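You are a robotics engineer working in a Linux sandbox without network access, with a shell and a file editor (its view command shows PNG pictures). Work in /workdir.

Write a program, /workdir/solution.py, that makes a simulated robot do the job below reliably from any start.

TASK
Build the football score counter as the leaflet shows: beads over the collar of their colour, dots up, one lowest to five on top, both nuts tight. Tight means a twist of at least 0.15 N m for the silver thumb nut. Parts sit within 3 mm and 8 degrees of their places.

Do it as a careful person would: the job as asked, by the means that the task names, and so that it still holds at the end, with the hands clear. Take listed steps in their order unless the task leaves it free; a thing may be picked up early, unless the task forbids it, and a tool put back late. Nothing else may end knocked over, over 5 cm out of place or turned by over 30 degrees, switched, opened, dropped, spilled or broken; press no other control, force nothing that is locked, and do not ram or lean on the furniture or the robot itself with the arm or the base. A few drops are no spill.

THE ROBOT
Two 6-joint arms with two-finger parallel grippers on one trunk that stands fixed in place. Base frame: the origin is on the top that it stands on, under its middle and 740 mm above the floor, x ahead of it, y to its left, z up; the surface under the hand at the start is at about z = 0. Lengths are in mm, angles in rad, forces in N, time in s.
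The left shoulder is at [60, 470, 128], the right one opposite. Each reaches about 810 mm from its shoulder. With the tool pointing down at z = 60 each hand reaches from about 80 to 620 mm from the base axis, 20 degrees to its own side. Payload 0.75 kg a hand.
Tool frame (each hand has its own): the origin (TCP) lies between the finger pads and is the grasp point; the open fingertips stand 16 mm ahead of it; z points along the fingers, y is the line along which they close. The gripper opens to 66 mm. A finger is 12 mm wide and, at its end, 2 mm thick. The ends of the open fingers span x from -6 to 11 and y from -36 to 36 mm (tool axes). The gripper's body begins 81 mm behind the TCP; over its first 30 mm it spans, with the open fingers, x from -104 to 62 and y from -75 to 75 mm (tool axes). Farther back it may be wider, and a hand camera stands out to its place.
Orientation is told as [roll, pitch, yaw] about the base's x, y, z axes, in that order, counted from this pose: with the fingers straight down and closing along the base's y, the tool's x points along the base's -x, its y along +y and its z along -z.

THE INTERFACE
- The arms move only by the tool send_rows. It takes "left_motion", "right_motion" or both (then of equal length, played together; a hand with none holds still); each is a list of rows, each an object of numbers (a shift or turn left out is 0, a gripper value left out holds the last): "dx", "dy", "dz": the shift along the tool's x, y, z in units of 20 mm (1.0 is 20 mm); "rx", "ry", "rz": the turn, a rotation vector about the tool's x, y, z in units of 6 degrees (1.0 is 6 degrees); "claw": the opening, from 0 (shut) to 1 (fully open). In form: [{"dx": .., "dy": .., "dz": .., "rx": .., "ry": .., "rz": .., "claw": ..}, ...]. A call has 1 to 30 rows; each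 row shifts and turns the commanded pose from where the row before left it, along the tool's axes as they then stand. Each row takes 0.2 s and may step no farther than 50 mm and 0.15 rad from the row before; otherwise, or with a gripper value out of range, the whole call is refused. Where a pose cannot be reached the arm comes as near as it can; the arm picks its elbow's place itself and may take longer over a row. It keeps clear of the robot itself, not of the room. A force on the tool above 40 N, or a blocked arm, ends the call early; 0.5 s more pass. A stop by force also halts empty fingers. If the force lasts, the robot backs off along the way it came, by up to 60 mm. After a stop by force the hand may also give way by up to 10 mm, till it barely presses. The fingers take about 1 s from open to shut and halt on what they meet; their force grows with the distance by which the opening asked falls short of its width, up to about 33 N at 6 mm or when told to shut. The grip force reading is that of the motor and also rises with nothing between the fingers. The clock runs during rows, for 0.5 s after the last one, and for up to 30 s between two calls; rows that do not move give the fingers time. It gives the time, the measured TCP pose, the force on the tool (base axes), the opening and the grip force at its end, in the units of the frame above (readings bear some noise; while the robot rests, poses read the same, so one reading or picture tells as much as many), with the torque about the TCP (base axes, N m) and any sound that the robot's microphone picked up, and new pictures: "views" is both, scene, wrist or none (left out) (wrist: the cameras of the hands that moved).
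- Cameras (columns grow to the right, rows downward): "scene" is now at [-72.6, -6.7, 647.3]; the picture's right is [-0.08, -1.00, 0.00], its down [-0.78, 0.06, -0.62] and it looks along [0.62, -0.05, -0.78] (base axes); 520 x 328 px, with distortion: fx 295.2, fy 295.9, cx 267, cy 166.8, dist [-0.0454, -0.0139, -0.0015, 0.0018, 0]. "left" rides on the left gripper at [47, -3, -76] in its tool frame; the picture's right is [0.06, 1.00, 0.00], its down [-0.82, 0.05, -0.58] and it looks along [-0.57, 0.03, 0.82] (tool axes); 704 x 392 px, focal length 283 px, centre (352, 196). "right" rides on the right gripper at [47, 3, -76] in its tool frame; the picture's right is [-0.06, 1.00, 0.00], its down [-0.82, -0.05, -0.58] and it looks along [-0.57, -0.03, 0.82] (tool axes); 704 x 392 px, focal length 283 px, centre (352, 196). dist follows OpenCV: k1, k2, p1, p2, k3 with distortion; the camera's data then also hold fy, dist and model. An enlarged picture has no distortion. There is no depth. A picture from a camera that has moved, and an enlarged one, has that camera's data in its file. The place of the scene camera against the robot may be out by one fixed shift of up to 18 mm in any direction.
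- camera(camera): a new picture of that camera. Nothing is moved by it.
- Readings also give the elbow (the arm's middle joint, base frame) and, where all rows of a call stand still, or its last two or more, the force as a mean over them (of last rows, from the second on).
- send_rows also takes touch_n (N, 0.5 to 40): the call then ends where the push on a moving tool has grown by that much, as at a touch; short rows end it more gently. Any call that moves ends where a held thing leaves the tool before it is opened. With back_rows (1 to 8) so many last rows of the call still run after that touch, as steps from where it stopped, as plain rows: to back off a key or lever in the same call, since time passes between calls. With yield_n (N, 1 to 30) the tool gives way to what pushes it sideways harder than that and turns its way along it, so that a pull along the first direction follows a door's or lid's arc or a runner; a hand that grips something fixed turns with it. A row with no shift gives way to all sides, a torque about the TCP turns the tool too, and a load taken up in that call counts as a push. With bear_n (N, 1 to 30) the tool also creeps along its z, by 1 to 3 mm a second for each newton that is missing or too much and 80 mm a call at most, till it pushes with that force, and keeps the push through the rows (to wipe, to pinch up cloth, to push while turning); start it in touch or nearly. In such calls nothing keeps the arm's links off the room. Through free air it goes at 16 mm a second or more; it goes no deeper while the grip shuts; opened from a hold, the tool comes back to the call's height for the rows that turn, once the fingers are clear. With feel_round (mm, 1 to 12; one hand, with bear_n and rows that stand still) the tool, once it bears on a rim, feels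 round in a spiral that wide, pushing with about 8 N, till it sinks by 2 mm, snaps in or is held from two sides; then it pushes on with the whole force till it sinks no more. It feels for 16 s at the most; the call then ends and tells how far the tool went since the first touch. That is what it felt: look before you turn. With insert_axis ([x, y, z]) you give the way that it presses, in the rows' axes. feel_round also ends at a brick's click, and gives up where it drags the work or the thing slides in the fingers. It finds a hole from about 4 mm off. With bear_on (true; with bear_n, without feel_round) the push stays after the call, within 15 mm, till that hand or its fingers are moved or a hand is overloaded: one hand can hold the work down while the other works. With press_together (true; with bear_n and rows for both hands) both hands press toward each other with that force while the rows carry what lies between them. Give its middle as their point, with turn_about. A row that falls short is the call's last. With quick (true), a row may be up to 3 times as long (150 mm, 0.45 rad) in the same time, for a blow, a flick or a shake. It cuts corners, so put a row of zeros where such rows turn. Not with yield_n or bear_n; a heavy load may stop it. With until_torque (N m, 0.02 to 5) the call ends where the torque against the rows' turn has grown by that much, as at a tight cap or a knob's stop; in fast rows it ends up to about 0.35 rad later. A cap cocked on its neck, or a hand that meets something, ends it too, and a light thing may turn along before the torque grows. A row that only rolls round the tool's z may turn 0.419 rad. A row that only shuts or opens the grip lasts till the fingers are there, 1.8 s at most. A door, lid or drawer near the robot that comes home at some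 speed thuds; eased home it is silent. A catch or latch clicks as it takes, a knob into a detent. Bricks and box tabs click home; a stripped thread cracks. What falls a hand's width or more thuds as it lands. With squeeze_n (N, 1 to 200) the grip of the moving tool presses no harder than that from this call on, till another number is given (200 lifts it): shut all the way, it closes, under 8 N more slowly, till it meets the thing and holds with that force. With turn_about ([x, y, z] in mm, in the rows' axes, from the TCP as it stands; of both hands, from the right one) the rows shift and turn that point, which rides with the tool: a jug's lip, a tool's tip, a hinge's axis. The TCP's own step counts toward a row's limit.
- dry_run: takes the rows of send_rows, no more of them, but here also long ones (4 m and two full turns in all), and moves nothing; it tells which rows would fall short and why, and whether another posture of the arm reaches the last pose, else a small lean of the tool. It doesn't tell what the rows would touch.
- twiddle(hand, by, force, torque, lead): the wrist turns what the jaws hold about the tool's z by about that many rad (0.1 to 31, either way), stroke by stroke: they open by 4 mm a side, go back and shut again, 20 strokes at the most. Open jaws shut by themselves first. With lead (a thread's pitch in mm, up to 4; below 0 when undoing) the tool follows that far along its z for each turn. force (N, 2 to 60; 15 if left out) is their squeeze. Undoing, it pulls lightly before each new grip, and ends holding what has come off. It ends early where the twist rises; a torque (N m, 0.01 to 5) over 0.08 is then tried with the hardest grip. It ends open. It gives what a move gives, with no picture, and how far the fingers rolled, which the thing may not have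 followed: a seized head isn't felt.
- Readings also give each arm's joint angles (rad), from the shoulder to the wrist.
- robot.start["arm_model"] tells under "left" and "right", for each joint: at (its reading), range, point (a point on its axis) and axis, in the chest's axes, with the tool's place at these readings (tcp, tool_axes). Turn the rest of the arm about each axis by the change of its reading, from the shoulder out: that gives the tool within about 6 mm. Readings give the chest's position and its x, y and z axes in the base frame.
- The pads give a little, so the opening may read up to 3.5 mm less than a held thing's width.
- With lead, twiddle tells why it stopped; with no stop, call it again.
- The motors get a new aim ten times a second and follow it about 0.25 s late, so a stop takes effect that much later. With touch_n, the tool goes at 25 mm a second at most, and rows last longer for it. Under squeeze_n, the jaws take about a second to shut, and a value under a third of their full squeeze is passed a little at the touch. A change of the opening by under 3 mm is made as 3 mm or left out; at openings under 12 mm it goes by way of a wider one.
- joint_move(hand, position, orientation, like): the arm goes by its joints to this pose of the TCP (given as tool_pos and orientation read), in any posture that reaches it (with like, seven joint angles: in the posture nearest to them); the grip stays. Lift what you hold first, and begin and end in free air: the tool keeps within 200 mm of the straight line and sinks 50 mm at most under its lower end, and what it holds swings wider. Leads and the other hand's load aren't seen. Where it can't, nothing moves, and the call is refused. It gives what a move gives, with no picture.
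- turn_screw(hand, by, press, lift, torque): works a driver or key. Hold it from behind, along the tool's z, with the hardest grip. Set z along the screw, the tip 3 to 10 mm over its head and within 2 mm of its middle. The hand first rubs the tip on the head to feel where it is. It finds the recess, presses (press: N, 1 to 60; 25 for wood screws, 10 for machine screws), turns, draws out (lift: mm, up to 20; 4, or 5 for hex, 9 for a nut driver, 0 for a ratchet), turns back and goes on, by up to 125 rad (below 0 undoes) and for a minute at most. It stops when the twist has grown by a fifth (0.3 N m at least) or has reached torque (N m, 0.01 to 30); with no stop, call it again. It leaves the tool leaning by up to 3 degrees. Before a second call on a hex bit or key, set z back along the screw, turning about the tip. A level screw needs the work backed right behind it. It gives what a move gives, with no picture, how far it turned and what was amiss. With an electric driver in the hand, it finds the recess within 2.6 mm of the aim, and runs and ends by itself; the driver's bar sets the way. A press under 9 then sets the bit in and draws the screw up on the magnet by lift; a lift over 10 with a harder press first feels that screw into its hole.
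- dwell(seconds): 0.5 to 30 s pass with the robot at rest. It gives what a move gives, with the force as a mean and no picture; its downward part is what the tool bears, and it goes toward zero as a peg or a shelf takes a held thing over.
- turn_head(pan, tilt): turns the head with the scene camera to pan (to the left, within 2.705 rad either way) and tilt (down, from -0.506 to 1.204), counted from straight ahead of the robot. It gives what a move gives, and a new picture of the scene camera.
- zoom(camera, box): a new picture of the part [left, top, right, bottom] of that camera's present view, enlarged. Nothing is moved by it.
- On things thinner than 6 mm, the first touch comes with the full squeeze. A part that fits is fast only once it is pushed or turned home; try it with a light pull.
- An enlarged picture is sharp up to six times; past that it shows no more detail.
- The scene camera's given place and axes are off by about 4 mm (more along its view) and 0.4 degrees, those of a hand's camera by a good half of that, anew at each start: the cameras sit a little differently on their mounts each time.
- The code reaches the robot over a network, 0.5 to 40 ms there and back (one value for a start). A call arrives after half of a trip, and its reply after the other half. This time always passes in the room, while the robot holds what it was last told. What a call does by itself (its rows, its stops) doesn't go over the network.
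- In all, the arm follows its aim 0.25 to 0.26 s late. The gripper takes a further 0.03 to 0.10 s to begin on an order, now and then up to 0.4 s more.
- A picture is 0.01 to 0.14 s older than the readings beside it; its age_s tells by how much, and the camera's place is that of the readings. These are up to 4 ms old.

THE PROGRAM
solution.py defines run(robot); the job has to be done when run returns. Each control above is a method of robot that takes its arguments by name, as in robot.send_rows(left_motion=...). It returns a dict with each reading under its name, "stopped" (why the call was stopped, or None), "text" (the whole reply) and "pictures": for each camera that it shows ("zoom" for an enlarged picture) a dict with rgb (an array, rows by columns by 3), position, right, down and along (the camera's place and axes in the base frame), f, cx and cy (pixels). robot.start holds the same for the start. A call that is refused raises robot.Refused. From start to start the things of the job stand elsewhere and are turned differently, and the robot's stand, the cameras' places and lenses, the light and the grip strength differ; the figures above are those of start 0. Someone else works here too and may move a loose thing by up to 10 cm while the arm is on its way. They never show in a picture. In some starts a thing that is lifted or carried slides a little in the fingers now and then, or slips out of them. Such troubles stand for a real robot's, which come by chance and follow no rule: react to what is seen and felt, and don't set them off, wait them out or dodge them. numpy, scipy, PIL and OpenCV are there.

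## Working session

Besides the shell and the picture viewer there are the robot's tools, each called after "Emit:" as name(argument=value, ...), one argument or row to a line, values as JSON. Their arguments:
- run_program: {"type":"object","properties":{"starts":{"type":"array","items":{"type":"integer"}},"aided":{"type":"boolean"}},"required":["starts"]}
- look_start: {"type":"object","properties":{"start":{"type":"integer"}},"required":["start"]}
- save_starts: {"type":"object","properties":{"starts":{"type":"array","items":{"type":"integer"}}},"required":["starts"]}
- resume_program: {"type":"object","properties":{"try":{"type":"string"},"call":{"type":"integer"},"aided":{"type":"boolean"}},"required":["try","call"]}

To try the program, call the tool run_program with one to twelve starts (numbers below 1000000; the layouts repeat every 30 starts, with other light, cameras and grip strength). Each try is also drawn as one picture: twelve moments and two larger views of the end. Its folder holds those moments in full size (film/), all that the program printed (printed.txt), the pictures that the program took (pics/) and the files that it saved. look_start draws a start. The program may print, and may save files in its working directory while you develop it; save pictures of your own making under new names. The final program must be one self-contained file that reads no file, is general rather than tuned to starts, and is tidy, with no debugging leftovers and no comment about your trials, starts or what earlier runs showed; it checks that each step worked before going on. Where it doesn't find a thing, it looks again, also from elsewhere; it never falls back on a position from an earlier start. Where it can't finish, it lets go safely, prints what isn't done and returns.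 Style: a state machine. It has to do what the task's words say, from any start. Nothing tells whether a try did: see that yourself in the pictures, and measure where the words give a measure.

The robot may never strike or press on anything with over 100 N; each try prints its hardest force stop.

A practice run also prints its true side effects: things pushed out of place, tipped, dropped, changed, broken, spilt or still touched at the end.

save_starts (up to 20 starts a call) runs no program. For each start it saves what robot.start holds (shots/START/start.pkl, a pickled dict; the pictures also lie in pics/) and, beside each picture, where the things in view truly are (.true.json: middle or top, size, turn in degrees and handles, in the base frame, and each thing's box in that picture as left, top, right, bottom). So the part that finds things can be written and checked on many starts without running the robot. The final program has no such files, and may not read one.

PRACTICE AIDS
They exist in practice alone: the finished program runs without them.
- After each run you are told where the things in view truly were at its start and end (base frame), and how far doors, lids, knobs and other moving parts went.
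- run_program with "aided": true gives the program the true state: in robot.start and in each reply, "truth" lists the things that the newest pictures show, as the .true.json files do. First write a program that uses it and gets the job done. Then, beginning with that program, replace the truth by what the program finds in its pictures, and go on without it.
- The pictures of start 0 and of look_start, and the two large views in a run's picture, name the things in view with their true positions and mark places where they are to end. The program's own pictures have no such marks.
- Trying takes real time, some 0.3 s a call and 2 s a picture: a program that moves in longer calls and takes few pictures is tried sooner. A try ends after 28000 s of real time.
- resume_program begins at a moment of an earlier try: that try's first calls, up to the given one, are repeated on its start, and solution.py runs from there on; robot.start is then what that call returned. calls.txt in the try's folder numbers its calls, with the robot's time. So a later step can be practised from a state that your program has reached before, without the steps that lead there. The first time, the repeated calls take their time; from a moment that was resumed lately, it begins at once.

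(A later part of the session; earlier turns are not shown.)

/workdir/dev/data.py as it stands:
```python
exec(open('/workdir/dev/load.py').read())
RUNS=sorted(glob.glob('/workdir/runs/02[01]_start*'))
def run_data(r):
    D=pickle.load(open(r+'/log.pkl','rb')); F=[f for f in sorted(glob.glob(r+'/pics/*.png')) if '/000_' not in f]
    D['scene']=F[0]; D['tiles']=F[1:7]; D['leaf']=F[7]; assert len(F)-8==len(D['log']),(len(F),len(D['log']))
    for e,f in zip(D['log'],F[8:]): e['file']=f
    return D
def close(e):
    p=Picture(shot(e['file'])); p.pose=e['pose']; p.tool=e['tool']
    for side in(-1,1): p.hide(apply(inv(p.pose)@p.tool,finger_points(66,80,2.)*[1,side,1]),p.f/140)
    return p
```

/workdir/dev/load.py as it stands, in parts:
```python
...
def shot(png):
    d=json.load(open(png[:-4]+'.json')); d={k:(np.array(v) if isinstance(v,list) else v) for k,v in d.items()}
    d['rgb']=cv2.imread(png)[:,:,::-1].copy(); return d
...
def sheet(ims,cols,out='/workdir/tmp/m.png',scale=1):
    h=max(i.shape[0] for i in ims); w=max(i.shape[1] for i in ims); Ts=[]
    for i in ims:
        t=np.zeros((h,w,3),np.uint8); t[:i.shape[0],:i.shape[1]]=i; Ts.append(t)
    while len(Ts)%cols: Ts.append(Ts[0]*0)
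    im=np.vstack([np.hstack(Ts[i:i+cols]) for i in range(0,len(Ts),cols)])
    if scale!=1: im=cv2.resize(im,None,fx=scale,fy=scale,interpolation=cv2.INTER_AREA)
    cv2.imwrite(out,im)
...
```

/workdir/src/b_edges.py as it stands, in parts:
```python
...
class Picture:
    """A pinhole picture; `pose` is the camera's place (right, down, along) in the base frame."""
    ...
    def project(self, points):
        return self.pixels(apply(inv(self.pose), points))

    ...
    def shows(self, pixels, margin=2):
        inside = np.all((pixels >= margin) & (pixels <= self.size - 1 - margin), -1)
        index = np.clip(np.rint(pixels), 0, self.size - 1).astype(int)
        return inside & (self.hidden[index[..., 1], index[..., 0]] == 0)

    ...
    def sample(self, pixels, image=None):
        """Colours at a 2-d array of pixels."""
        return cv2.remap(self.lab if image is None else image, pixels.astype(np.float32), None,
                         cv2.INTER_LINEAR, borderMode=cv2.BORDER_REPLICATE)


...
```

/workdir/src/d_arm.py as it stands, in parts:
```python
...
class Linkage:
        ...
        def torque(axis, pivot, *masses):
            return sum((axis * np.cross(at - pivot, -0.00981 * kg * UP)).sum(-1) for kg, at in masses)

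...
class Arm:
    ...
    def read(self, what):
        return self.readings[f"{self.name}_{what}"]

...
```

Emit:
resume_program(
  try="025_start64",
  call=147,
  aided=true,
)

```text
start 64: the program ran to its end; ended at 267 s after 72 calls; force stops 0; side effects: none; picture: runs/026_start64/film.png
truly, at the start (base frame, mm): score counter foot middle [255.0, -45.0, 94.0], turned -99.0 degrees; red number one bead middle [235.0, 116.0, 17.0], turned -147.0 degrees; red number two bead middle [232.0, 289.0, 17.0], turned -144.0 degrees; red number three bead middle [351.0, 64.0, 15.0], turned 112.0 degrees; red number four bead middle [424.0, 254.0, 9.0], turned 58.0 degrees; red number five bead middle [202.0, 211.0, 17.0], turned 41.0 degrees; blue number one bead middle [237.0, -210.0, 17.0], turned 151.0 degrees; blue number two bead middle [310.0, -177.0, 17.0], turned -21.0 degrees; blue number three bead middle [249.0, -358.0, 14.0], turned -13.0 degrees; blue number four bead middle [377.0, -343.0, 17.0], turned 81.0 degrees; blue number five bead middle [378.0, -223.0, 17.0], turned 175.0 degrees; counter end bar middle [379.0, 166.0, 18.0], turned -167.0 degrees; silver thumb nut middle [409.0, 91.0, 10.0], turned 58.0 degrees; silver thumb nut middle [342.0, -283.0, 18.0], turned -164.0 degrees; blue bead board middle [293.0, -239.0, 4.0], turned -88.0 degrees; table football ball middle [405.0, -459.0, 22.0], turned 91.0 degrees
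truly, at the end (base frame, mm): score counter foot middle [256.0, -45.0, 94.0], turned -101.0 degrees; red number one bead middle [235.0, 116.0, 17.0], turned -147.0 degrees; red number two bead middle [232.0, 289.0, 17.0], turned -144.0 degrees; red number three bead middle [351.0, 64.0, 15.0], turned 111.0 degrees; red number four bead middle [424.0, 254.0, 9.0], turned 58.0 degrees; red number five bead middle [202.0, 211.0, 17.0], turned 41.0 degrees; blue number one bead middle [237.0, -210.0, 17.0], turned 151.0 degrees; blue number two bead middle [310.0, -177.0, 17.0], turned -21.0 degrees; blue number three bead middle [249.0, -358.0, 14.0], turned -13.0 degrees; blue number four bead middle [377.0, -343.0, 17.0], turned 81.0 degrees; blue number five bead middle [378.0, -223.0, 17.0], turned 175.0 degrees; counter end bar middle [256.0, -45.0, 172.0], turned 79.0 degrees; silver thumb nut middle [409.0, 91.0, 10.0], turned 58.0 degrees; silver thumb nut middle [262.0, -14.0, 188.0], turned -165.0 degrees; red-striped towel middle [346.0, 421.0, 20.0], its own corners [[441.0, 498.0, 2.0], [374.0, 413.0, 1.0], [283.0, 343.0, 1.0], [299.0, 530.0, 1.0]], 24% lying open; red bead board middle [280.0, 180.0, 8.0], turned -90.0 degrees
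0 J6 0.000 d [0. 0. 0.] tq 0.0 F 0.6 op 26.8 -99.0 -143.0
free 0 J6 0.025 d [ 0.2 -0.3  0. ] tq 0.17 F -3.4 op 26.8 -99.0 -145.0
free 1 J6 0.063 d [ 1.7 -1.1  0.3] tq 0.22 F 3.9 op 26.8 -101.0 -147.0
free 2 J6 0.096 d [ 1.7 -1.1  0.3] tq 0.19 F 2.7 op 26.8 -101.0 -148.0
free 3 J6 0.136 d [ 1.7 -1.1  0.3] tq 0.26 F 2.9 op 26.8 -101.0 -151.0
free 4 J6 0.184 d [ 1.7 -1.1  0.3] tq 0.25 F 3.1 op 26.8 -101.0 -152.0
free 5 J6 0.226 d [ 1.7 -1.1  0.3] tq 0.21 F 1.6 op 26.6 -101.0 -152.0
free 6 J6 0.266 d [ 1.6 -1.1  0.3] tq 0.2 F -0.6 op 26.6 -101.0 -152.0
free 7 J6 0.313 d [ 1.6 -1.1  0.3] tq 0.1 F 4.6 op 26.2 -101.0 -152.0
press J6 0.326 d [ 1.4 -1.6  0.1] tq -0.06 F 17.9 op 26.4 -101.0 -152.0
press J6 0.325 d [ 1.4 -1.9 -0.3] tq -0.08 F 21.0 op 26.4 -101.0 -152.0
p 0 J6 0.349 d [ 1.3 -1.9 -0.5] tq 0.14 F 17.1 op 26.2 -101.0 -152.0
p 1 J6 0.385 d [ 1.2 -1.8 -0.8] tq 0.2 F 17.0 op 26.2 -101.0 -152.0
p 2 J6 0.421 d [ 1.2 -1.8 -0.9] tq 0.28 F 13.1 op 26.2 -101.0 -152.0
p 3 J6 0.457 d [ 1.2 -2.  -1. ] tq 0.34 F 10.8 op 26.2 -101.0 -154.0
p 4 J6 0.496 d [ 1.2 -2.  -1.1] tq 0.37 F 10.0 op 26.2 -101.0 -155.0
p 5 J6 0.537 d [ 1.2 -1.9 -1.2] tq 0.34 F 12.9 op 26.2 -101.0 -157.0
p 6 J6 0.572 d [ 1.2 -2.  -1.3] tq 0.41 F 11.1 op 26.2 -101.0 -159.0
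p 7 J6 0.613 d [ 1.2 -2.  -1.4] tq 0.46 F 13.4 op 26.2 -101.0 -160.0
p 8 J6 0.648 d [ 1.2 -2.1 -1.4] tq 0.42 F 7.2 op 26.2 -101.0 -162.0
p 9 J6 0.691 d [ 1.2 -2.1 -1.7] tq 0.49 F 14.2 op 26.4 -101.0 -164.0
p 10 J6 0.732 d [ 1.2 -2.4 -1.9] tq 0.44 F 5.4 op 26.4 -101.0 -164.0
p 11 J6 0.771 d [ 1.1 -2.6 -2.1] tq 0.44 F 5.2 op 26.4 -101.0 -165.0
end J6 0.797 d [  1.5  -1.8 -11.4] tq 0.02 F 1.1 op 45.5 -101.0 -165.0
```

```bash
cd /workdir
cat > tmp/s1.py <<'E'
exec(open('/workdir/dev/data.py').read())
X,Y=np.meshgrid(np.arange(640,-60,-1.5),np.arange(660,-660,-1.5),indexing='ij')
ims=[]
for r in RUNS[:6]:
    D=run_data(r); P=np.dstack([X,Y,0*X+8]); lab=np.zeros(X.shape+(3,),np.float32)
    for f in [D['scene']]+D['tiles']:
        pic=Picture(shot(f)); px=pic.project(P); ok=pic.shows(px); lab[ok]=pic.sample(px)[ok]
    ims.append((cv2.cvtColor(lab,cv2.COLOR_Lab2BGR)*255).astype(np.uint8))
    T=D['T']; 
    def at(p): return np.median(lab[int((640-p[0])/1.5)-3:,int((660-p[1])/1.5)-3:][:7,:7].reshape(-1,3),0)
    print(r[-7:],'cloth',at([130,0]),at([130,200]),at([450,-330]),'wood',at(np.array(T['blue bead board']['centre'])+[-30,20,0]),'leaf',at([600,0]))
sheet(ims,2,scale=.9)
E
python tmp/s1.py
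```

```text
_start0 cloth [ 46.62 -11.71  10.94] [ 47.72 -10.78  10.81] [ 45.26 -11.79  11.26] wood [68.35  1.19 25.88] leaf [70.11 -0.26 10.11]Traceback (most recent call last):
  File "/workdir/tmp/s1.py", line 11, in <module>
    print(r[-7:],'cloth',at([130,0]),at([130,200]),at([450,-330]),'wood',at(np.array(T['blue bead board']['centre'])+[-30,20,0]),'leaf',at([600,0]))
                                                                                     ~^^^^^^^^^^^^^^^^^^^
KeyError: 'blue bead board'
```

View /workdir/tmp/m.png

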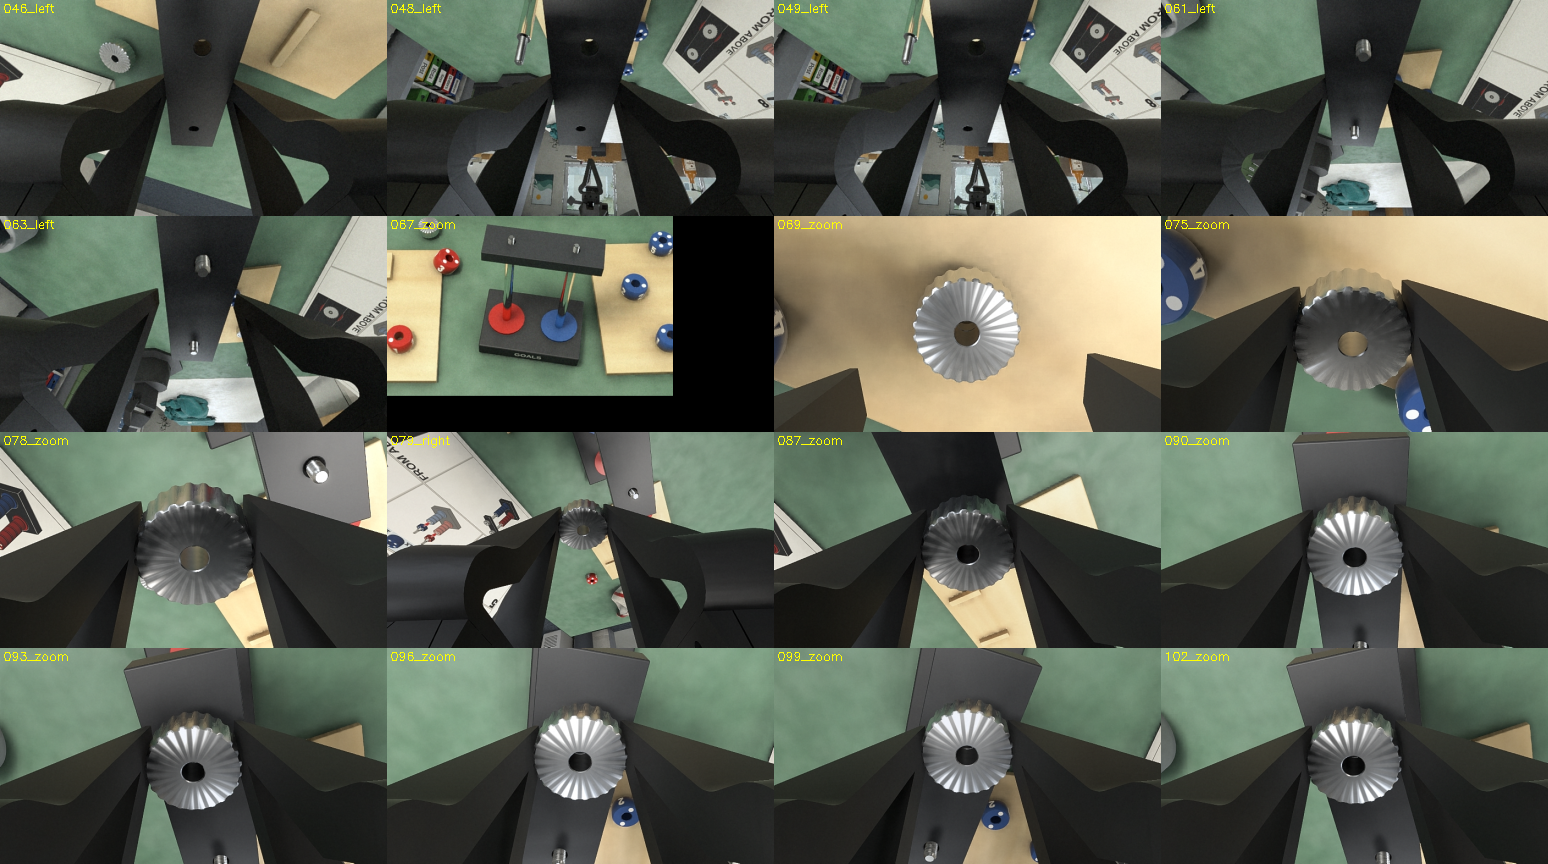

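```bash
cd /workdir && wc -l src/*.py dev/*.py && cat build.py
```

```text
   85 src/a_geometry.py
  264 src/b_edges.py
  110 src/c_shapes.py
  305 src/d_arm.py
  141 src/e_room.py
  114 src/f_foot.py
  109 src/g_parts.py
  127 src/h_plans.py
   99 dev/common.py
   11 dev/data.py
   25 dev/exp1.py
   27 dev/exp2.py
   14 dev/exp3.py
   20 dev/exp4.py
   41 dev/exp5.py
   22 dev/exp6.py
   71 dev/kin.py
   25 dev/load.py
 1610 total
"""usage: build.py [dev script ...]; with none, the final program (DEV lines stripped)"""
import glob,sys,re
text=''.join(open(f).read().rstrip('\n')+'\n\n' for f in sorted(glob.glob('/workdir/src/*.py'))).rstrip('\n')+'\n'
if len(sys.argv)>1:
    for f in sys.argv[1:]: text+='\n\n'+open(f).read()
else:
    text=''.join(l for l in text.splitlines(True) if not l.rstrip().endswith('# DEV'))
compile(text,'solution.py','exec')
open('/workdir/solution.py','w').write(text); print(text.count('\n'),'lines')
```

```bash
cd /workdir && cat src/a_geometry.py src/b_edges.py src/c_shapes.py
```

```text
import functools
import itertools

import cv2
import numpy as np
from scipy import ndimage
from scipy.optimize import least_squares
from scipy.spatial.transform import Rotation

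cv2.setNumThreads(1)

# ---------------------------------------------------------------- geometry

X_AXIS, Y_AXIS, UP = np.eye(3)
TOOL_DOWN = np.diag([-1.0, 1.0, -1.0])
RAD = np.pi / 180


def norm(v):
    return float(np.linalg.norm(v))


def unit(v):
    v = np.asarray(v, float)
    return v / np.maximum(np.linalg.norm(v, axis=-1, keepdims=True), 1e-12)


def rot(vector):
    return cv2.Rodrigues(np.asarray(vector, float).reshape(3))[0]


def rotvec(matrix):
    return Rotation.from_matrix(matrix).as_rotvec()


def pose(rotation=None, position=(0, 0, 0)):
    m = np.eye(4)
    if rotation is not None:
        m[:3, :3] = rotation
    m[:3, 3] = position
    return m


def inv(m):
    return pose(m[:3, :3].T, -m[:3, :3].T @ m[:3, 3])


def apply(m, points):
    return np.asarray(points, float) @ m[:3, :3].T + m[:3, 3]


def shifted(m, by):
    return pose(m[:3, :3], m[:3, 3] + by)


def nudged(m, step):
    """The pose shifted by step[:3] and turned by step[3:] about its own origin (outer axes)."""
    return pose(rot(step[3:]) @ m[:3, :3], m[:3, 3] + step[:3])


def gap(a, b):
    """The step that nudges pose a onto pose b."""
    return np.r_[b[:3, 3] - a[:3, 3], rotvec(b[:3, :3] @ a[:3, :3].T)]


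def angle(a, b):
    return float(np.arccos(np.clip(unit(a) @ unit(b), -1, 1)))


def swing(a, b):
    """The smallest rotation that takes direction a to direction b."""
    axis = np.cross(a, b)
    if norm(axis) < 1e-9:
        axis = np.cross(a, [0.6, 0.8, 0.0])
    return rot(unit(axis) * angle(a, b))


def heading(yaw):
    return np.array([np.cos(yaw), np.sin(yaw), 0.0])


def around(count):
    """Level unit vectors, evenly spread."""
    a = (np.arange(count) + 0.5) * 2 * np.pi / count
    return np.stack([np.cos(a), np.sin(a), 0 * a], 1)

# ---------------------------------------------------------------- pictures and edge fitting

# The change of Lab colour that an edge shows from inside to outside; zeros stand for any change.
ANY, RED, BLUE, LIGHTER, DARKER = range(5)
EDGE_COLOUR = np.array([[0, 0, 0], [0, -1.6, 0], [0, -0.4, 1.5], [1, 0, 0], [-1, 0, 0]], np.float32)
CHROMA_WEIGHT = np.array([1, 1.7, 1.7], np.float32)


class Picture:
    """A pinhole picture; `pose` is the camera's place (right, down, along) in the base frame."""

    def __init__(self, shot):
        rgb = np.ascontiguousarray(shot["rgb"])
        self.f, self.centre = float(shot["f"]), np.array([shot["cx"], shot["cy"]], float) - 0.5
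        if shot.get("dist") is not None:
            lens = np.array([[self.f, 0, self.centre[0]], [0, shot["fy"], self.centre[1]], [0, 0, 1]])
            plain = lens.copy()
            plain[1, 1] = self.f
            rgb = cv2.undistort(rgb, lens, np.asarray(shot["dist"], float), None, plain)
        self.rgb = rgb
        self.lab = cv2.cvtColor(rgb.astype(np.float32) / 255, cv2.COLOR_RGB2Lab)
        self.size = np.array(rgb.shape[1::-1])
        axes = np.stack([shot["right"], shot["down"], shot["along"]], 1)
        self.pose = pose(Rotation.from_matrix(axes).as_matrix(), shot["position"])
        self.hidden = np.zeros(rgb.shape[:2], np.uint8)
        self._grain = {}

    def pixels(self, points):
        """Pixels of points given in the camera's frame."""
        return self.f * points[..., :2] / np.maximum(points[..., 2:], 1.0) + self.centre

    def project(self, points):
        return self.pixels(apply(inv(self.pose), points))

    def ray(self, pixel):
        flat = (np.asarray(pixel, float) - self.centre) / self.f
        return unit(np.concatenate([flat, np.ones(flat.shape[:-1] + (1,))], -1)) @ self.pose[:3, :3].T

    def at_height(self, pixel, z):
        ray = self.ray(pixel)
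        return self.pose[:3, 3] + ray * (z - self.pose[2, 3]) / np.minimum(ray[..., 2:], -1e-3)

    def shows(self, pixels, margin=2):
        inside = np.all((pixels >= margin) & (pixels <= self.size - 1 - margin), -1)
        index = np.clip(np.rint(pixels), 0, self.size - 1).astype(int)
        return inside & (self.hidden[index[..., 1], index[..., 0]] == 0)

    def hide(self, points, grow=0):
        """Marks the hull of these points (camera frame) as covered."""
        points = points[points[:, 2] > 5]
        if len(points) > 2:
            hull = cv2.convexHull(np.clip(self.pixels(points), -2e4, 2e4).astype(np.int32))
            cv2.fillConvexPoly(self.hidden, hull, 1)
            if grow >= 1:
                cv2.polylines(self.hidden, [hull], True, 1, int(2 * grow))

    def grain(self, blur):
        """Two channels that hold strength and doubled direction of the edges, smoothed by `blur`."""
        if "sharp" not in self._grain:
            smooth = cv2.GaussianBlur(self.lab * CHROMA_WEIGHT, (0, 0), 1.0)
            dx, dy = (cv2.Sobel(smooth, cv2.CV_32F, k, 1 - k, scale=0.125) for k in (1, 0))
            xx, yy, xy = (dx * dx).sum(2), (dy * dy).sum(2), (dx * dy).sum(2)
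            self._grain["sharp"] = np.dstack([xx - yy, 2 * xy]) / (xx + yy + 2.0 ** 2)[..., None]
        if blur not in self._grain:
            free = self._grain["sharp"] * (self.hidden == 0)[..., None]
            self._grain[blur] = cv2.GaussianBlur(free, (0, 0), blur) * np.float32(np.hypot(1, blur / 1.6))
        return self._grain[blur]

    def sample(self, pixels, image=None):
        """Colours at a 2-d array of pixels."""
        return cv2.remap(self.lab if image is None else image, pixels.astype(np.float32), None,
                         cv2.INTER_LINEAR, borderMode=cv2.BORDER_REPLICATE)


class Edges:
    """Points on the edges of a shape, with tangents, outward directions, kinds and group names."""

    def __init__(self):
        self.parts = []

    def add(self, points, tangents, outward, kind, group, keep=None):
        rows = np.concatenate(np.broadcast_arrays(points, tangents, outward), 1)
        rows = rows if keep is None else rows[keep]
        self.parts.append((rows, kind, group))

    def circle(self, centre, radius, count, kind, group, keep=None):
        """A level circle; keep(outward, points) picks the part that is in sight."""
        out = around(count)
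        points = np.asarray(centre) + radius * out
        self.add(points, np.cross(UP, out), out, kind, group, None if keep is None else keep(out, points))

    def line(self, a, b, outward, count, kind, group):
        share = (np.arange(count)[:, None] + 0.5) / count
        self.add(a + (b - a) * share, unit(b - a), outward, kind, group)

    def flanks(self, eye, centre, radius, low, high, count, kind, group):
        """The two outlines of an upright cylinder."""
        to_eye = (eye - centre) * [1, 1, 0]
        cos = radius / max(norm(to_eye), 1e-6)
        if cos < 0.8:
            for side in (-1, 1):
                out = cos * unit(to_eye) + side * np.sqrt(1 - cos * cos) * np.cross(UP, unit(to_eye))
                foot = np.asarray(centre) * [1, 1, 0] + radius * out
                self.line(foot + low * UP, foot + high * UP, out, count, kind, group)

    def outline(self, eye, corners, count, kind, group):
        """The outline of the convex body that has these corners."""
        seen = (corners - eye) @ swing(UP, -eye)
        flat = seen[:, :2] / seen[:, 2:]
        loop = cv2.convexHull(flat.astype(np.float32), returnPoints=False).ravel()
        loop = np.r_[loop, loop[0]]
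        way = np.r_[0, np.cumsum(np.linalg.norm(np.diff(flat[loop], axis=0), axis=1))]
        before, points, after = (np.stack([np.interp((np.arange(count) + lag) / count % 1, way / way[-1], values)
                                           for values in corners[loop].T], 1) for lag in (0.2, 0.5, 0.8))
        self.add(points, unit(after - before), unit(points - corners.mean(0)), kind, group)

    def done(self, keep=None):
        rows = np.concatenate([p[0] for p in self.parts])
        self.kind = np.concatenate([np.full(len(p[0]), p[1]) for p in self.parts])
        self.group = np.concatenate([np.full(len(p[0]), p[2]) for p in self.parts])
        if keep is not None:
            mask = keep(rows[:, :3], self.group)
            rows, self.kind, self.group = rows[mask], self.kind[mask], self.group[mask]
        self.points, self.tangents, self.outward = rows[:, :3], rows[:, 3:6], rows[:, 6:]
        return self


def behind_cylinder(eye, points, centre, radius, low, high):
    """Which points an upright cylinder hides from the eye."""
    way = eye - points
    rise = np.where(np.abs(way[:, 2]) < 1e-6, 1e-6, way[:, 2])
    first, last = np.sort(np.stack([low - points[:, 2], high - points[:, 2]]) / rise, 0).clip(0, 1)
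    offset = (np.asarray(centre) - points)[:, :2]
    nearest = np.clip((offset * way[:, :2]).sum(1) / ((way[:, :2] ** 2).sum(1) + 1e-9), first, last)
    return (last > first) & (np.linalg.norm(way[:, :2] * nearest[:, None] - offset, axis=1) < radius)


def edge_normals(picture, seen, edges):
    """Pixels and outward normals of edges whose shape stands at `seen` in the camera's frame."""
    points = apply(seen, edges.points)
    pixels = picture.pixels(points)
    along = unit(picture.pixels(points + 0.1 * edges.tangents @ seen[:3, :3].T) - pixels)
    normals = np.stack([along[:, 1], -along[:, 0]], 1)
    out = picture.pixels(points + 0.1 * edges.outward @ seen[:3, :3].T) - pixels
    return pixels, normals * np.where((normals * out).sum(1) < 0, -1, 1)[:, None]


def edge_profiles(picture, pixels, normals, kinds, reach):
    """The strength of the wanted colour change along each normal, and the offsets in pixels."""
    step = 0.5 if reach <= 6 else 1.0
    offsets = np.arange(-np.ceil(reach) - 4, np.ceil(reach) + 4.01, step)
    line = pixels[:, None] + offsets[None, :, None] * normals[:, None]
    aside = normals[:, None, ::-1] * [1, -1]
    colours = sum(picture.sample(line + shift * aside) for shift in (-1.5, -0.5, 0.5, 1.5)) / 4
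    change = ndimage.gaussian_filter1d(colours, 1.0 / step, axis=1, order=1) / step
    strength = np.where((kinds == ANY)[:, None], np.linalg.norm(change * CHROMA_WEIGHT, axis=2),
                        np.einsum("nsc,nc->ns", change, EDGE_COLOUR[kinds]))
    keep = np.abs(offsets) <= reach + 1
    return (strength * picture.shows(line))[:, keep].clip(0), offsets[keep]


def edge_candidates(strength, offsets, most=4):
    """Offsets and weights (0 to 1) of the strongest peaks of each profile."""
    left, mid, right = strength[:, :-2], strength[:, 1:-1], strength[:, 2:]
    height = np.where((mid > left) & (mid >= right) & (left > 0) & (right > 0), mid, 0)
    best = np.argsort(-height, axis=1)[:, :most]
    left, mid, right, height = (np.take_along_axis(a, best, 1) for a in (left, mid, right, height))
    fine = 0.5 * (left - right) / np.minimum(left - 2 * mid + right, -1e-6)
    where = offsets[1:-1][best] + fine.clip(-0.5, 0.5) * (offsets[1] - offsets[0])
    power = np.maximum(height - 0.7, 0) ** 2
    return where, power / (power + 2.0 ** 2) * (0.5 + 0.5 * height / (height[:, :1] + 1e-6))


def score_poses(picture, edges, poses, blur):
    """How well each of these poses (base frame) lays the edges onto edges of the picture."""
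    seen = (inv(picture.pose) @ np.asarray(poses)).astype(np.float32)
    turn = seen[:, :3, :3].transpose(0, 2, 1)
    points = edges.points.astype(np.float32) @ turn + seen[:, None, :3, 3]
    pixels = picture.pixels(points)
    tangents = edges.tangents.astype(np.float32) @ turn
    u, v = np.moveaxis(tangents[..., :2] * points[..., 2:] - points[..., :2] * tangents[..., 2:], -1, 0)
    grain = picture.sample(pixels, picture.grain(blur))
    match = (grain[..., 0] * (v * v - u * u) - grain[..., 1] * 2 * u * v) / (u * u + v * v + 1e-9)
    return (match * picture.shows(pixels)).mean(1)


def spread_poses(centre, covariance, picture, points, pitch, sigmas=3.0, most=3000):
    """A grid of poses round `centre`, so fine that the points' pixels move by about `pitch`."""
    root = np.linalg.cholesky(covariance)
    base = picture.project(apply(centre, points))
    moves = np.stack([(picture.project(apply(nudged(centre, 0.01 * step), points)) - base).ravel() * 100
                      for step in root.T], 1) / np.sqrt(len(points))
    _, sizes, ways = np.linalg.svd(moves, full_matrices=False)
    while True:
        counts = np.floor(sigmas * sizes / pitch + 0.5).astype(int)
        if np.prod(2 * counts + 1.0) <= 2 * most:
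            break
        pitch *= 1.15
    grid = np.array(list(itertools.product(*[np.arange(-n, n + 1) * pitch / max(s, 1e-9)
                                             for n, s in zip(counts, sizes)])))
    grid = grid[np.linalg.norm(grid, axis=1) <= sigmas]
    steps = grid @ ways @ root.T
    poses = np.tile(np.eye(4), (len(steps), 1, 1))
    poses[:, :3, :3] = Rotation.from_rotvec(steps[:, 3:]).as_matrix() @ centre[:3, :3]
    poses[:, :3, 3] = centre[:3, 3] + steps[:, :3]
    return poses, np.linalg.norm(grid, axis=1), pitch


class Fit:
    """A shape's pose as fitted to a picture, with the share of each edge group that was found."""

    def __init__(self, where, information, edges, support):
        self.pose, self.information = where, information
        self.edges, self.support = edges, support

    def found(self, *groups):
        """(mean support, number of points in sight) of these groups, or of all."""
        mask = np.isfinite(self.support)
        if groups:
            mask &= np.isin(self.edges.group, groups)
        return (float(self.support[mask].mean()) if mask.any() else 0.0), int(mask.sum())

    def quality(self):
        """The mean support, lessened where few points are in sight."""
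        support, count = self.found()
        return support * count / (count + 10)


def fit_shape(picture, shape, guess, leeway, reaches, begin=None):
    """Refines the pose `guess` (base frame) of shape(eye) -> Edges in a picture.

    leeway is the spread of the guess: six sigmas (mm, rad) or a covariance.
    reaches lists how far edges are sought in each round, in pixels."""
    leeway = np.asarray(leeway, float)
    prior = np.diag(leeway ** -2) if leeway.ndim == 1 else np.linalg.inv(leeway)
    to_camera, where = inv(picture.pose), guess if begin is None else begin
    for reach in reaches:
        edges = shape(apply(inv(where), picture.pose[:3, 3]))
        pixels, normals = edge_normals(picture, to_camera @ where, edges)
        use = picture.shows(pixels, 3) & (edges.group != "streaks")
        support = np.full(len(use), np.nan)
        if use.sum() < 8:
            return Fit(where, prior, edges, support)
        pixels, normals, points = pixels[use], normals[use], edges.points[use]
        offsets, weights = edge_candidates(*edge_profiles(picture, pixels, normals, edges.kind[use], reach))
        for width in np.geomspace(0.6 * reach, max(0.2 * reach, 0.6), 5):
            arms = points @ where[:3, :3].T
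            seen = apply(to_camera, arms + where[:3, 3])
            misses = offsets - ((picture.pixels(seen) - pixels) * normals).sum(1, keepdims=True)
            shares = weights * np.exp(-0.5 * (misses / width) ** 2)
            trust = shares.sum(1) / (shares.sum(1) + 0.15)
            miss = (shares * misses).sum(1) / (shares.sum(1) + 1e-9)
            depth = np.maximum(seen[:, 2:], 1.0)
            slope = picture.f / depth * np.c_[normals, -(normals * seen[:, :2] / depth).sum(1)]
            slope = slope @ to_camera[:3, :3]
            jacobian = np.c_[slope, np.cross(arms, slope)]
            weighted = jacobian.T * trust / (2.0 * width) ** 2
            information = weighted @ jacobian + prior
            where = nudged(where, np.linalg.solve(information, weighted @ miss + prior @ gap(where, guess)))
        support[use] = (weights * np.exp(-0.5 * (misses / 1.2) ** 2)).max(1)
    fit = Fit(where, information, edges, support)
    fit.raw = (use, pixels + normals * ((shares * offsets).sum(1) / (shares.sum(1) + 1e-9))[:, None], normals, trust)  # DEV
    return fit

# ---------------------------------------------------------------- the shapes of the parts

# The foot's frame lies on the table under its middle; x points from the red rod to the blue one.
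FOOT_HALF, FOOT_HEIGHT = np.array([60.0, 41.0]), 19.7
COLLAR_RADIUS, COLLAR_TOP, PILE_BASE = 22.17, 23.5, 25.0
RODS = {"red": np.array([-32.0, 0, 0]), "blue": np.array([32.0, 0, 0])}
ROD_RADIUS, SHOULDER, THREAD_RADIUS, ROD_TOP = 4.96, 164.4, 3.0, 187.0
BEAD_RADIUS, BEAD_HEIGHT = 16.0, 18.0
BAR_HALF = np.array([60.0, 18.0, 7.0])
NUT_RADIUS, NUT_HEIGHT = 14.3, 19.0


def foot_shape(eye, stacks=(0, 0), barred=False, tips=True):
    """Edges of the foot with so many beads on its red and its blue rod, and with or without the bar."""
    edges = Edges()
    for axis, side in itertools.product((0, 1), (-1, 1)):
        out, along = side * np.eye(3)[axis], np.eye(3)[1 - axis] * (FOOT_HALF[1 - axis] - 4)
        beyond = eye @ out - FOOT_HALF[axis]
        if beyond < 0 or beyond > 0.5 * eye[2]:
            middle = out * FOOT_HALF[axis] + UP * (FOOT_HEIGHT - 0.2 if beyond < 0 else 2.35)
            edges.line(middle - along, middle + along, out, int(FOOT_HALF[1 - axis] / 2), ANY, "box")
    piles = [PILE_BASE + count * BEAD_HEIGHT for count in stacks]
    for rod, kind, pile in zip(RODS.values(), (RED, BLUE), piles):
        edges.circle(rod + UP * COLLAR_TOP, COLLAR_RADIUS, 48, kind, "collar")
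        if tips:
            bare = SHOULDER + 2 * BAR_HALF[2] * barred
            edges.flanks(eye, rod, ROD_RADIUS, max(60, pile + 4), SHOULDER - 2, 24, ANY, "rod")
            edges.flanks(eye, rod, THREAD_RADIUS, bare + 1.5, ROD_TOP - 2, 8 if barred else 12, ANY, "tip")
            edges.circle(rod + UP * SHOULDER, ROD_RADIUS, 24, ANY, "shoulder")
            edges.circle(rod + UP * (ROD_TOP - 1.29), 2.9, 20, ANY, "tip", lambda out, _: out @ (eye - rod) < 0)
            edges.circle(rod + UP * ROD_TOP, 1.98, 16, ANY, "tip")

    def in_sight(points, groups):
        seen = np.ones(len(points), bool)
        for rod, count, pile in zip(RODS.values(), stacks, piles):
            own = np.linalg.norm((points - rod)[:, :2], axis=1) < 5.5
            seen &= own | ~behind_cylinder(eye, points, rod, ROD_RADIUS + 1, 0, ROD_TOP)
            seen &= (groups != "shoulder") | ~behind_cylinder(eye, points, rod, 3.3, SHOULDER, ROD_TOP)
            if count:
                seen &= ~behind_cylinder(eye, points, rod, BEAD_RADIUS + 1.5, COLLAR_TOP, pile)
        for level in SHOULDER + BAR_HALF[2] * np.arange(3) if barred else ():
            crossing = points + (eye - points) * (level - points[:, 2:]) / (eye[2] - points[:, 2:])
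            seen &= (points[:, 2] > level) | np.any(np.abs(crossing[:, :2]) > BAR_HALF[:2] + 2, 1)
        return seen

    return edges.done(in_sight)


# The frames of the loose parts lie in their middles, with z toward the dots or the nut's head.
BEAD_CORNERS = np.concatenate([radius * around(64) + side * level * UP for side in (-1, 1)
                               for radius, level in ((BEAD_RADIUS, 7.0), (15.52, 7.8), (14.6, 9.0))])
BORE_RADIUS, DOT_RING, DOT_RADIUS = 5.63, 10.53, 2.73
NUT_CORE, NUT_RIB, NUT_NECK, BOSS_RADIUS = 13.63, 0.7, -2.76, 7.33


def bead_shape(eye, colour, dots=0):
    edges, side = Edges(), unit(eye)[2]
    edges.outline(eye, BEAD_CORNERS, 72, RED if colour == "red" else BLUE, "outline")
    if abs(side) > 0.25:
        edges.circle(np.sign(side) * 8.35 * UP, BORE_RADIUS, 32, ANY, "hole", lambda out, _: out @ unit(eye) < 0.55)
    for k in range(dots if side > 0.25 else 0):
        edges.circle(DOT_RING * heading(2 * np.pi * k / dots) + 9.23 * UP, DOT_RADIUS, 14, DARKER, "dots")
    return edges.done()


def nut_shape(eye, ribs=False):
    """Edges of a nut: with `ribs` exact, else smooth and with the streaks that the ribs mirror."""
    edges, side = Edges(), unit(eye)[2]
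    top, neck, bottom, boss, core = NUT_HEIGHT / 2, NUT_NECK, -NUT_HEIGHT / 2, BOSS_RADIUS, NUT_CORE
    marks = [(0, 1, 0), (0.25, 0.5, -0.6), (0.5, 0, 0), (0.75, 0.5, 0.6)] if ribs else [(0, 0.3, 0), (0.5, 0.3, 0)]
    for level, way in ((top, 1), (neck, -1)):
        facing = way * (eye[2] - level) > 0
        for phase, height, slope in marks:
            out = around(24) @ spin(2, (phase - 0.5) * np.pi / 12).T
            points = (core + height * NUT_RIB) * out + (level - way * (0.55 if height else 0.15)) * UP
            edges.add(points, unit(np.cross(UP, out) + slope * out), out, ANY, "rim" if facing else "wall",
                      None if facing else ((eye - points) * out).sum(1) > 0)
    if abs(side) < 0.95:
        edges.flanks(eye, 0 * UP, core + 0.8 * NUT_RIB, neck + 0.5, top - 0.5, int(7 - 5 * side ** 2), ANY, "wall")
        edges.flanks(eye, 0 * UP, boss, bottom + 0.5, neck - 0.5, 4, ANY, "boss")
    edges.circle(bottom * UP, boss - 0.2, 32, ANY, "boss",
                 lambda out, points: (eye[2] < bottom) | (((eye - points) * out).sum(1) > 0))
    if abs(side) > 0.2:
        edges.circle((top - 0.4 if side > 0 else bottom + 1) * UP, 3.37, 32, LIGHTER, "hole")
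    if not ribs:
        out = around(24)
        edges.add(core * out + (neck + top) / 2 * UP, UP, out, ANY, "streaks", out @ unit(eye) > 0.4)
        if abs(side) > 0.4:
            edges.add(10.5 * out + (top if side > 0 else neck) * UP, out, np.cross(UP, out), ANY, "streaks")

    def in_sight(points, groups):
        return np.where(groups == "boss", ~behind_cylinder(eye, points, 0 * UP, NUT_RADIUS, neck, top),
                        (groups == "hole") | ~behind_cylinder(eye, points, 0 * UP, boss, bottom, neck))

    return edges.done(in_sight)


def bar_shape(eye):
    edges, half = Edges(), BAR_HALF - 0.22
    for axis, a, b in itertools.product(range(3), (-1, 1), (-1, 1)):
        along, first, second = np.roll(np.eye(3), -axis, 0) * [[1], [a], [b]]
        middle = (first + second) * half
        facing = [(eye - middle) @ normal > 0 for normal in (first, second)]
        if any(facing):
            edges.line(middle - along * (half - 1.5), middle + along * (half - 1.5), second if facing[0] else first,
                       int(half[axis] / 3) + 1, ANY, "crease" if all(facing) else "outline")
    for rod in RODS.values() if abs(unit(eye)[2]) > 0.3 else ():
        edges.circle(rod + np.sign(eye[2]) * 6.5 * UP, 3.7, 16, LIGHTER, "hole")
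    return edges.done()
```

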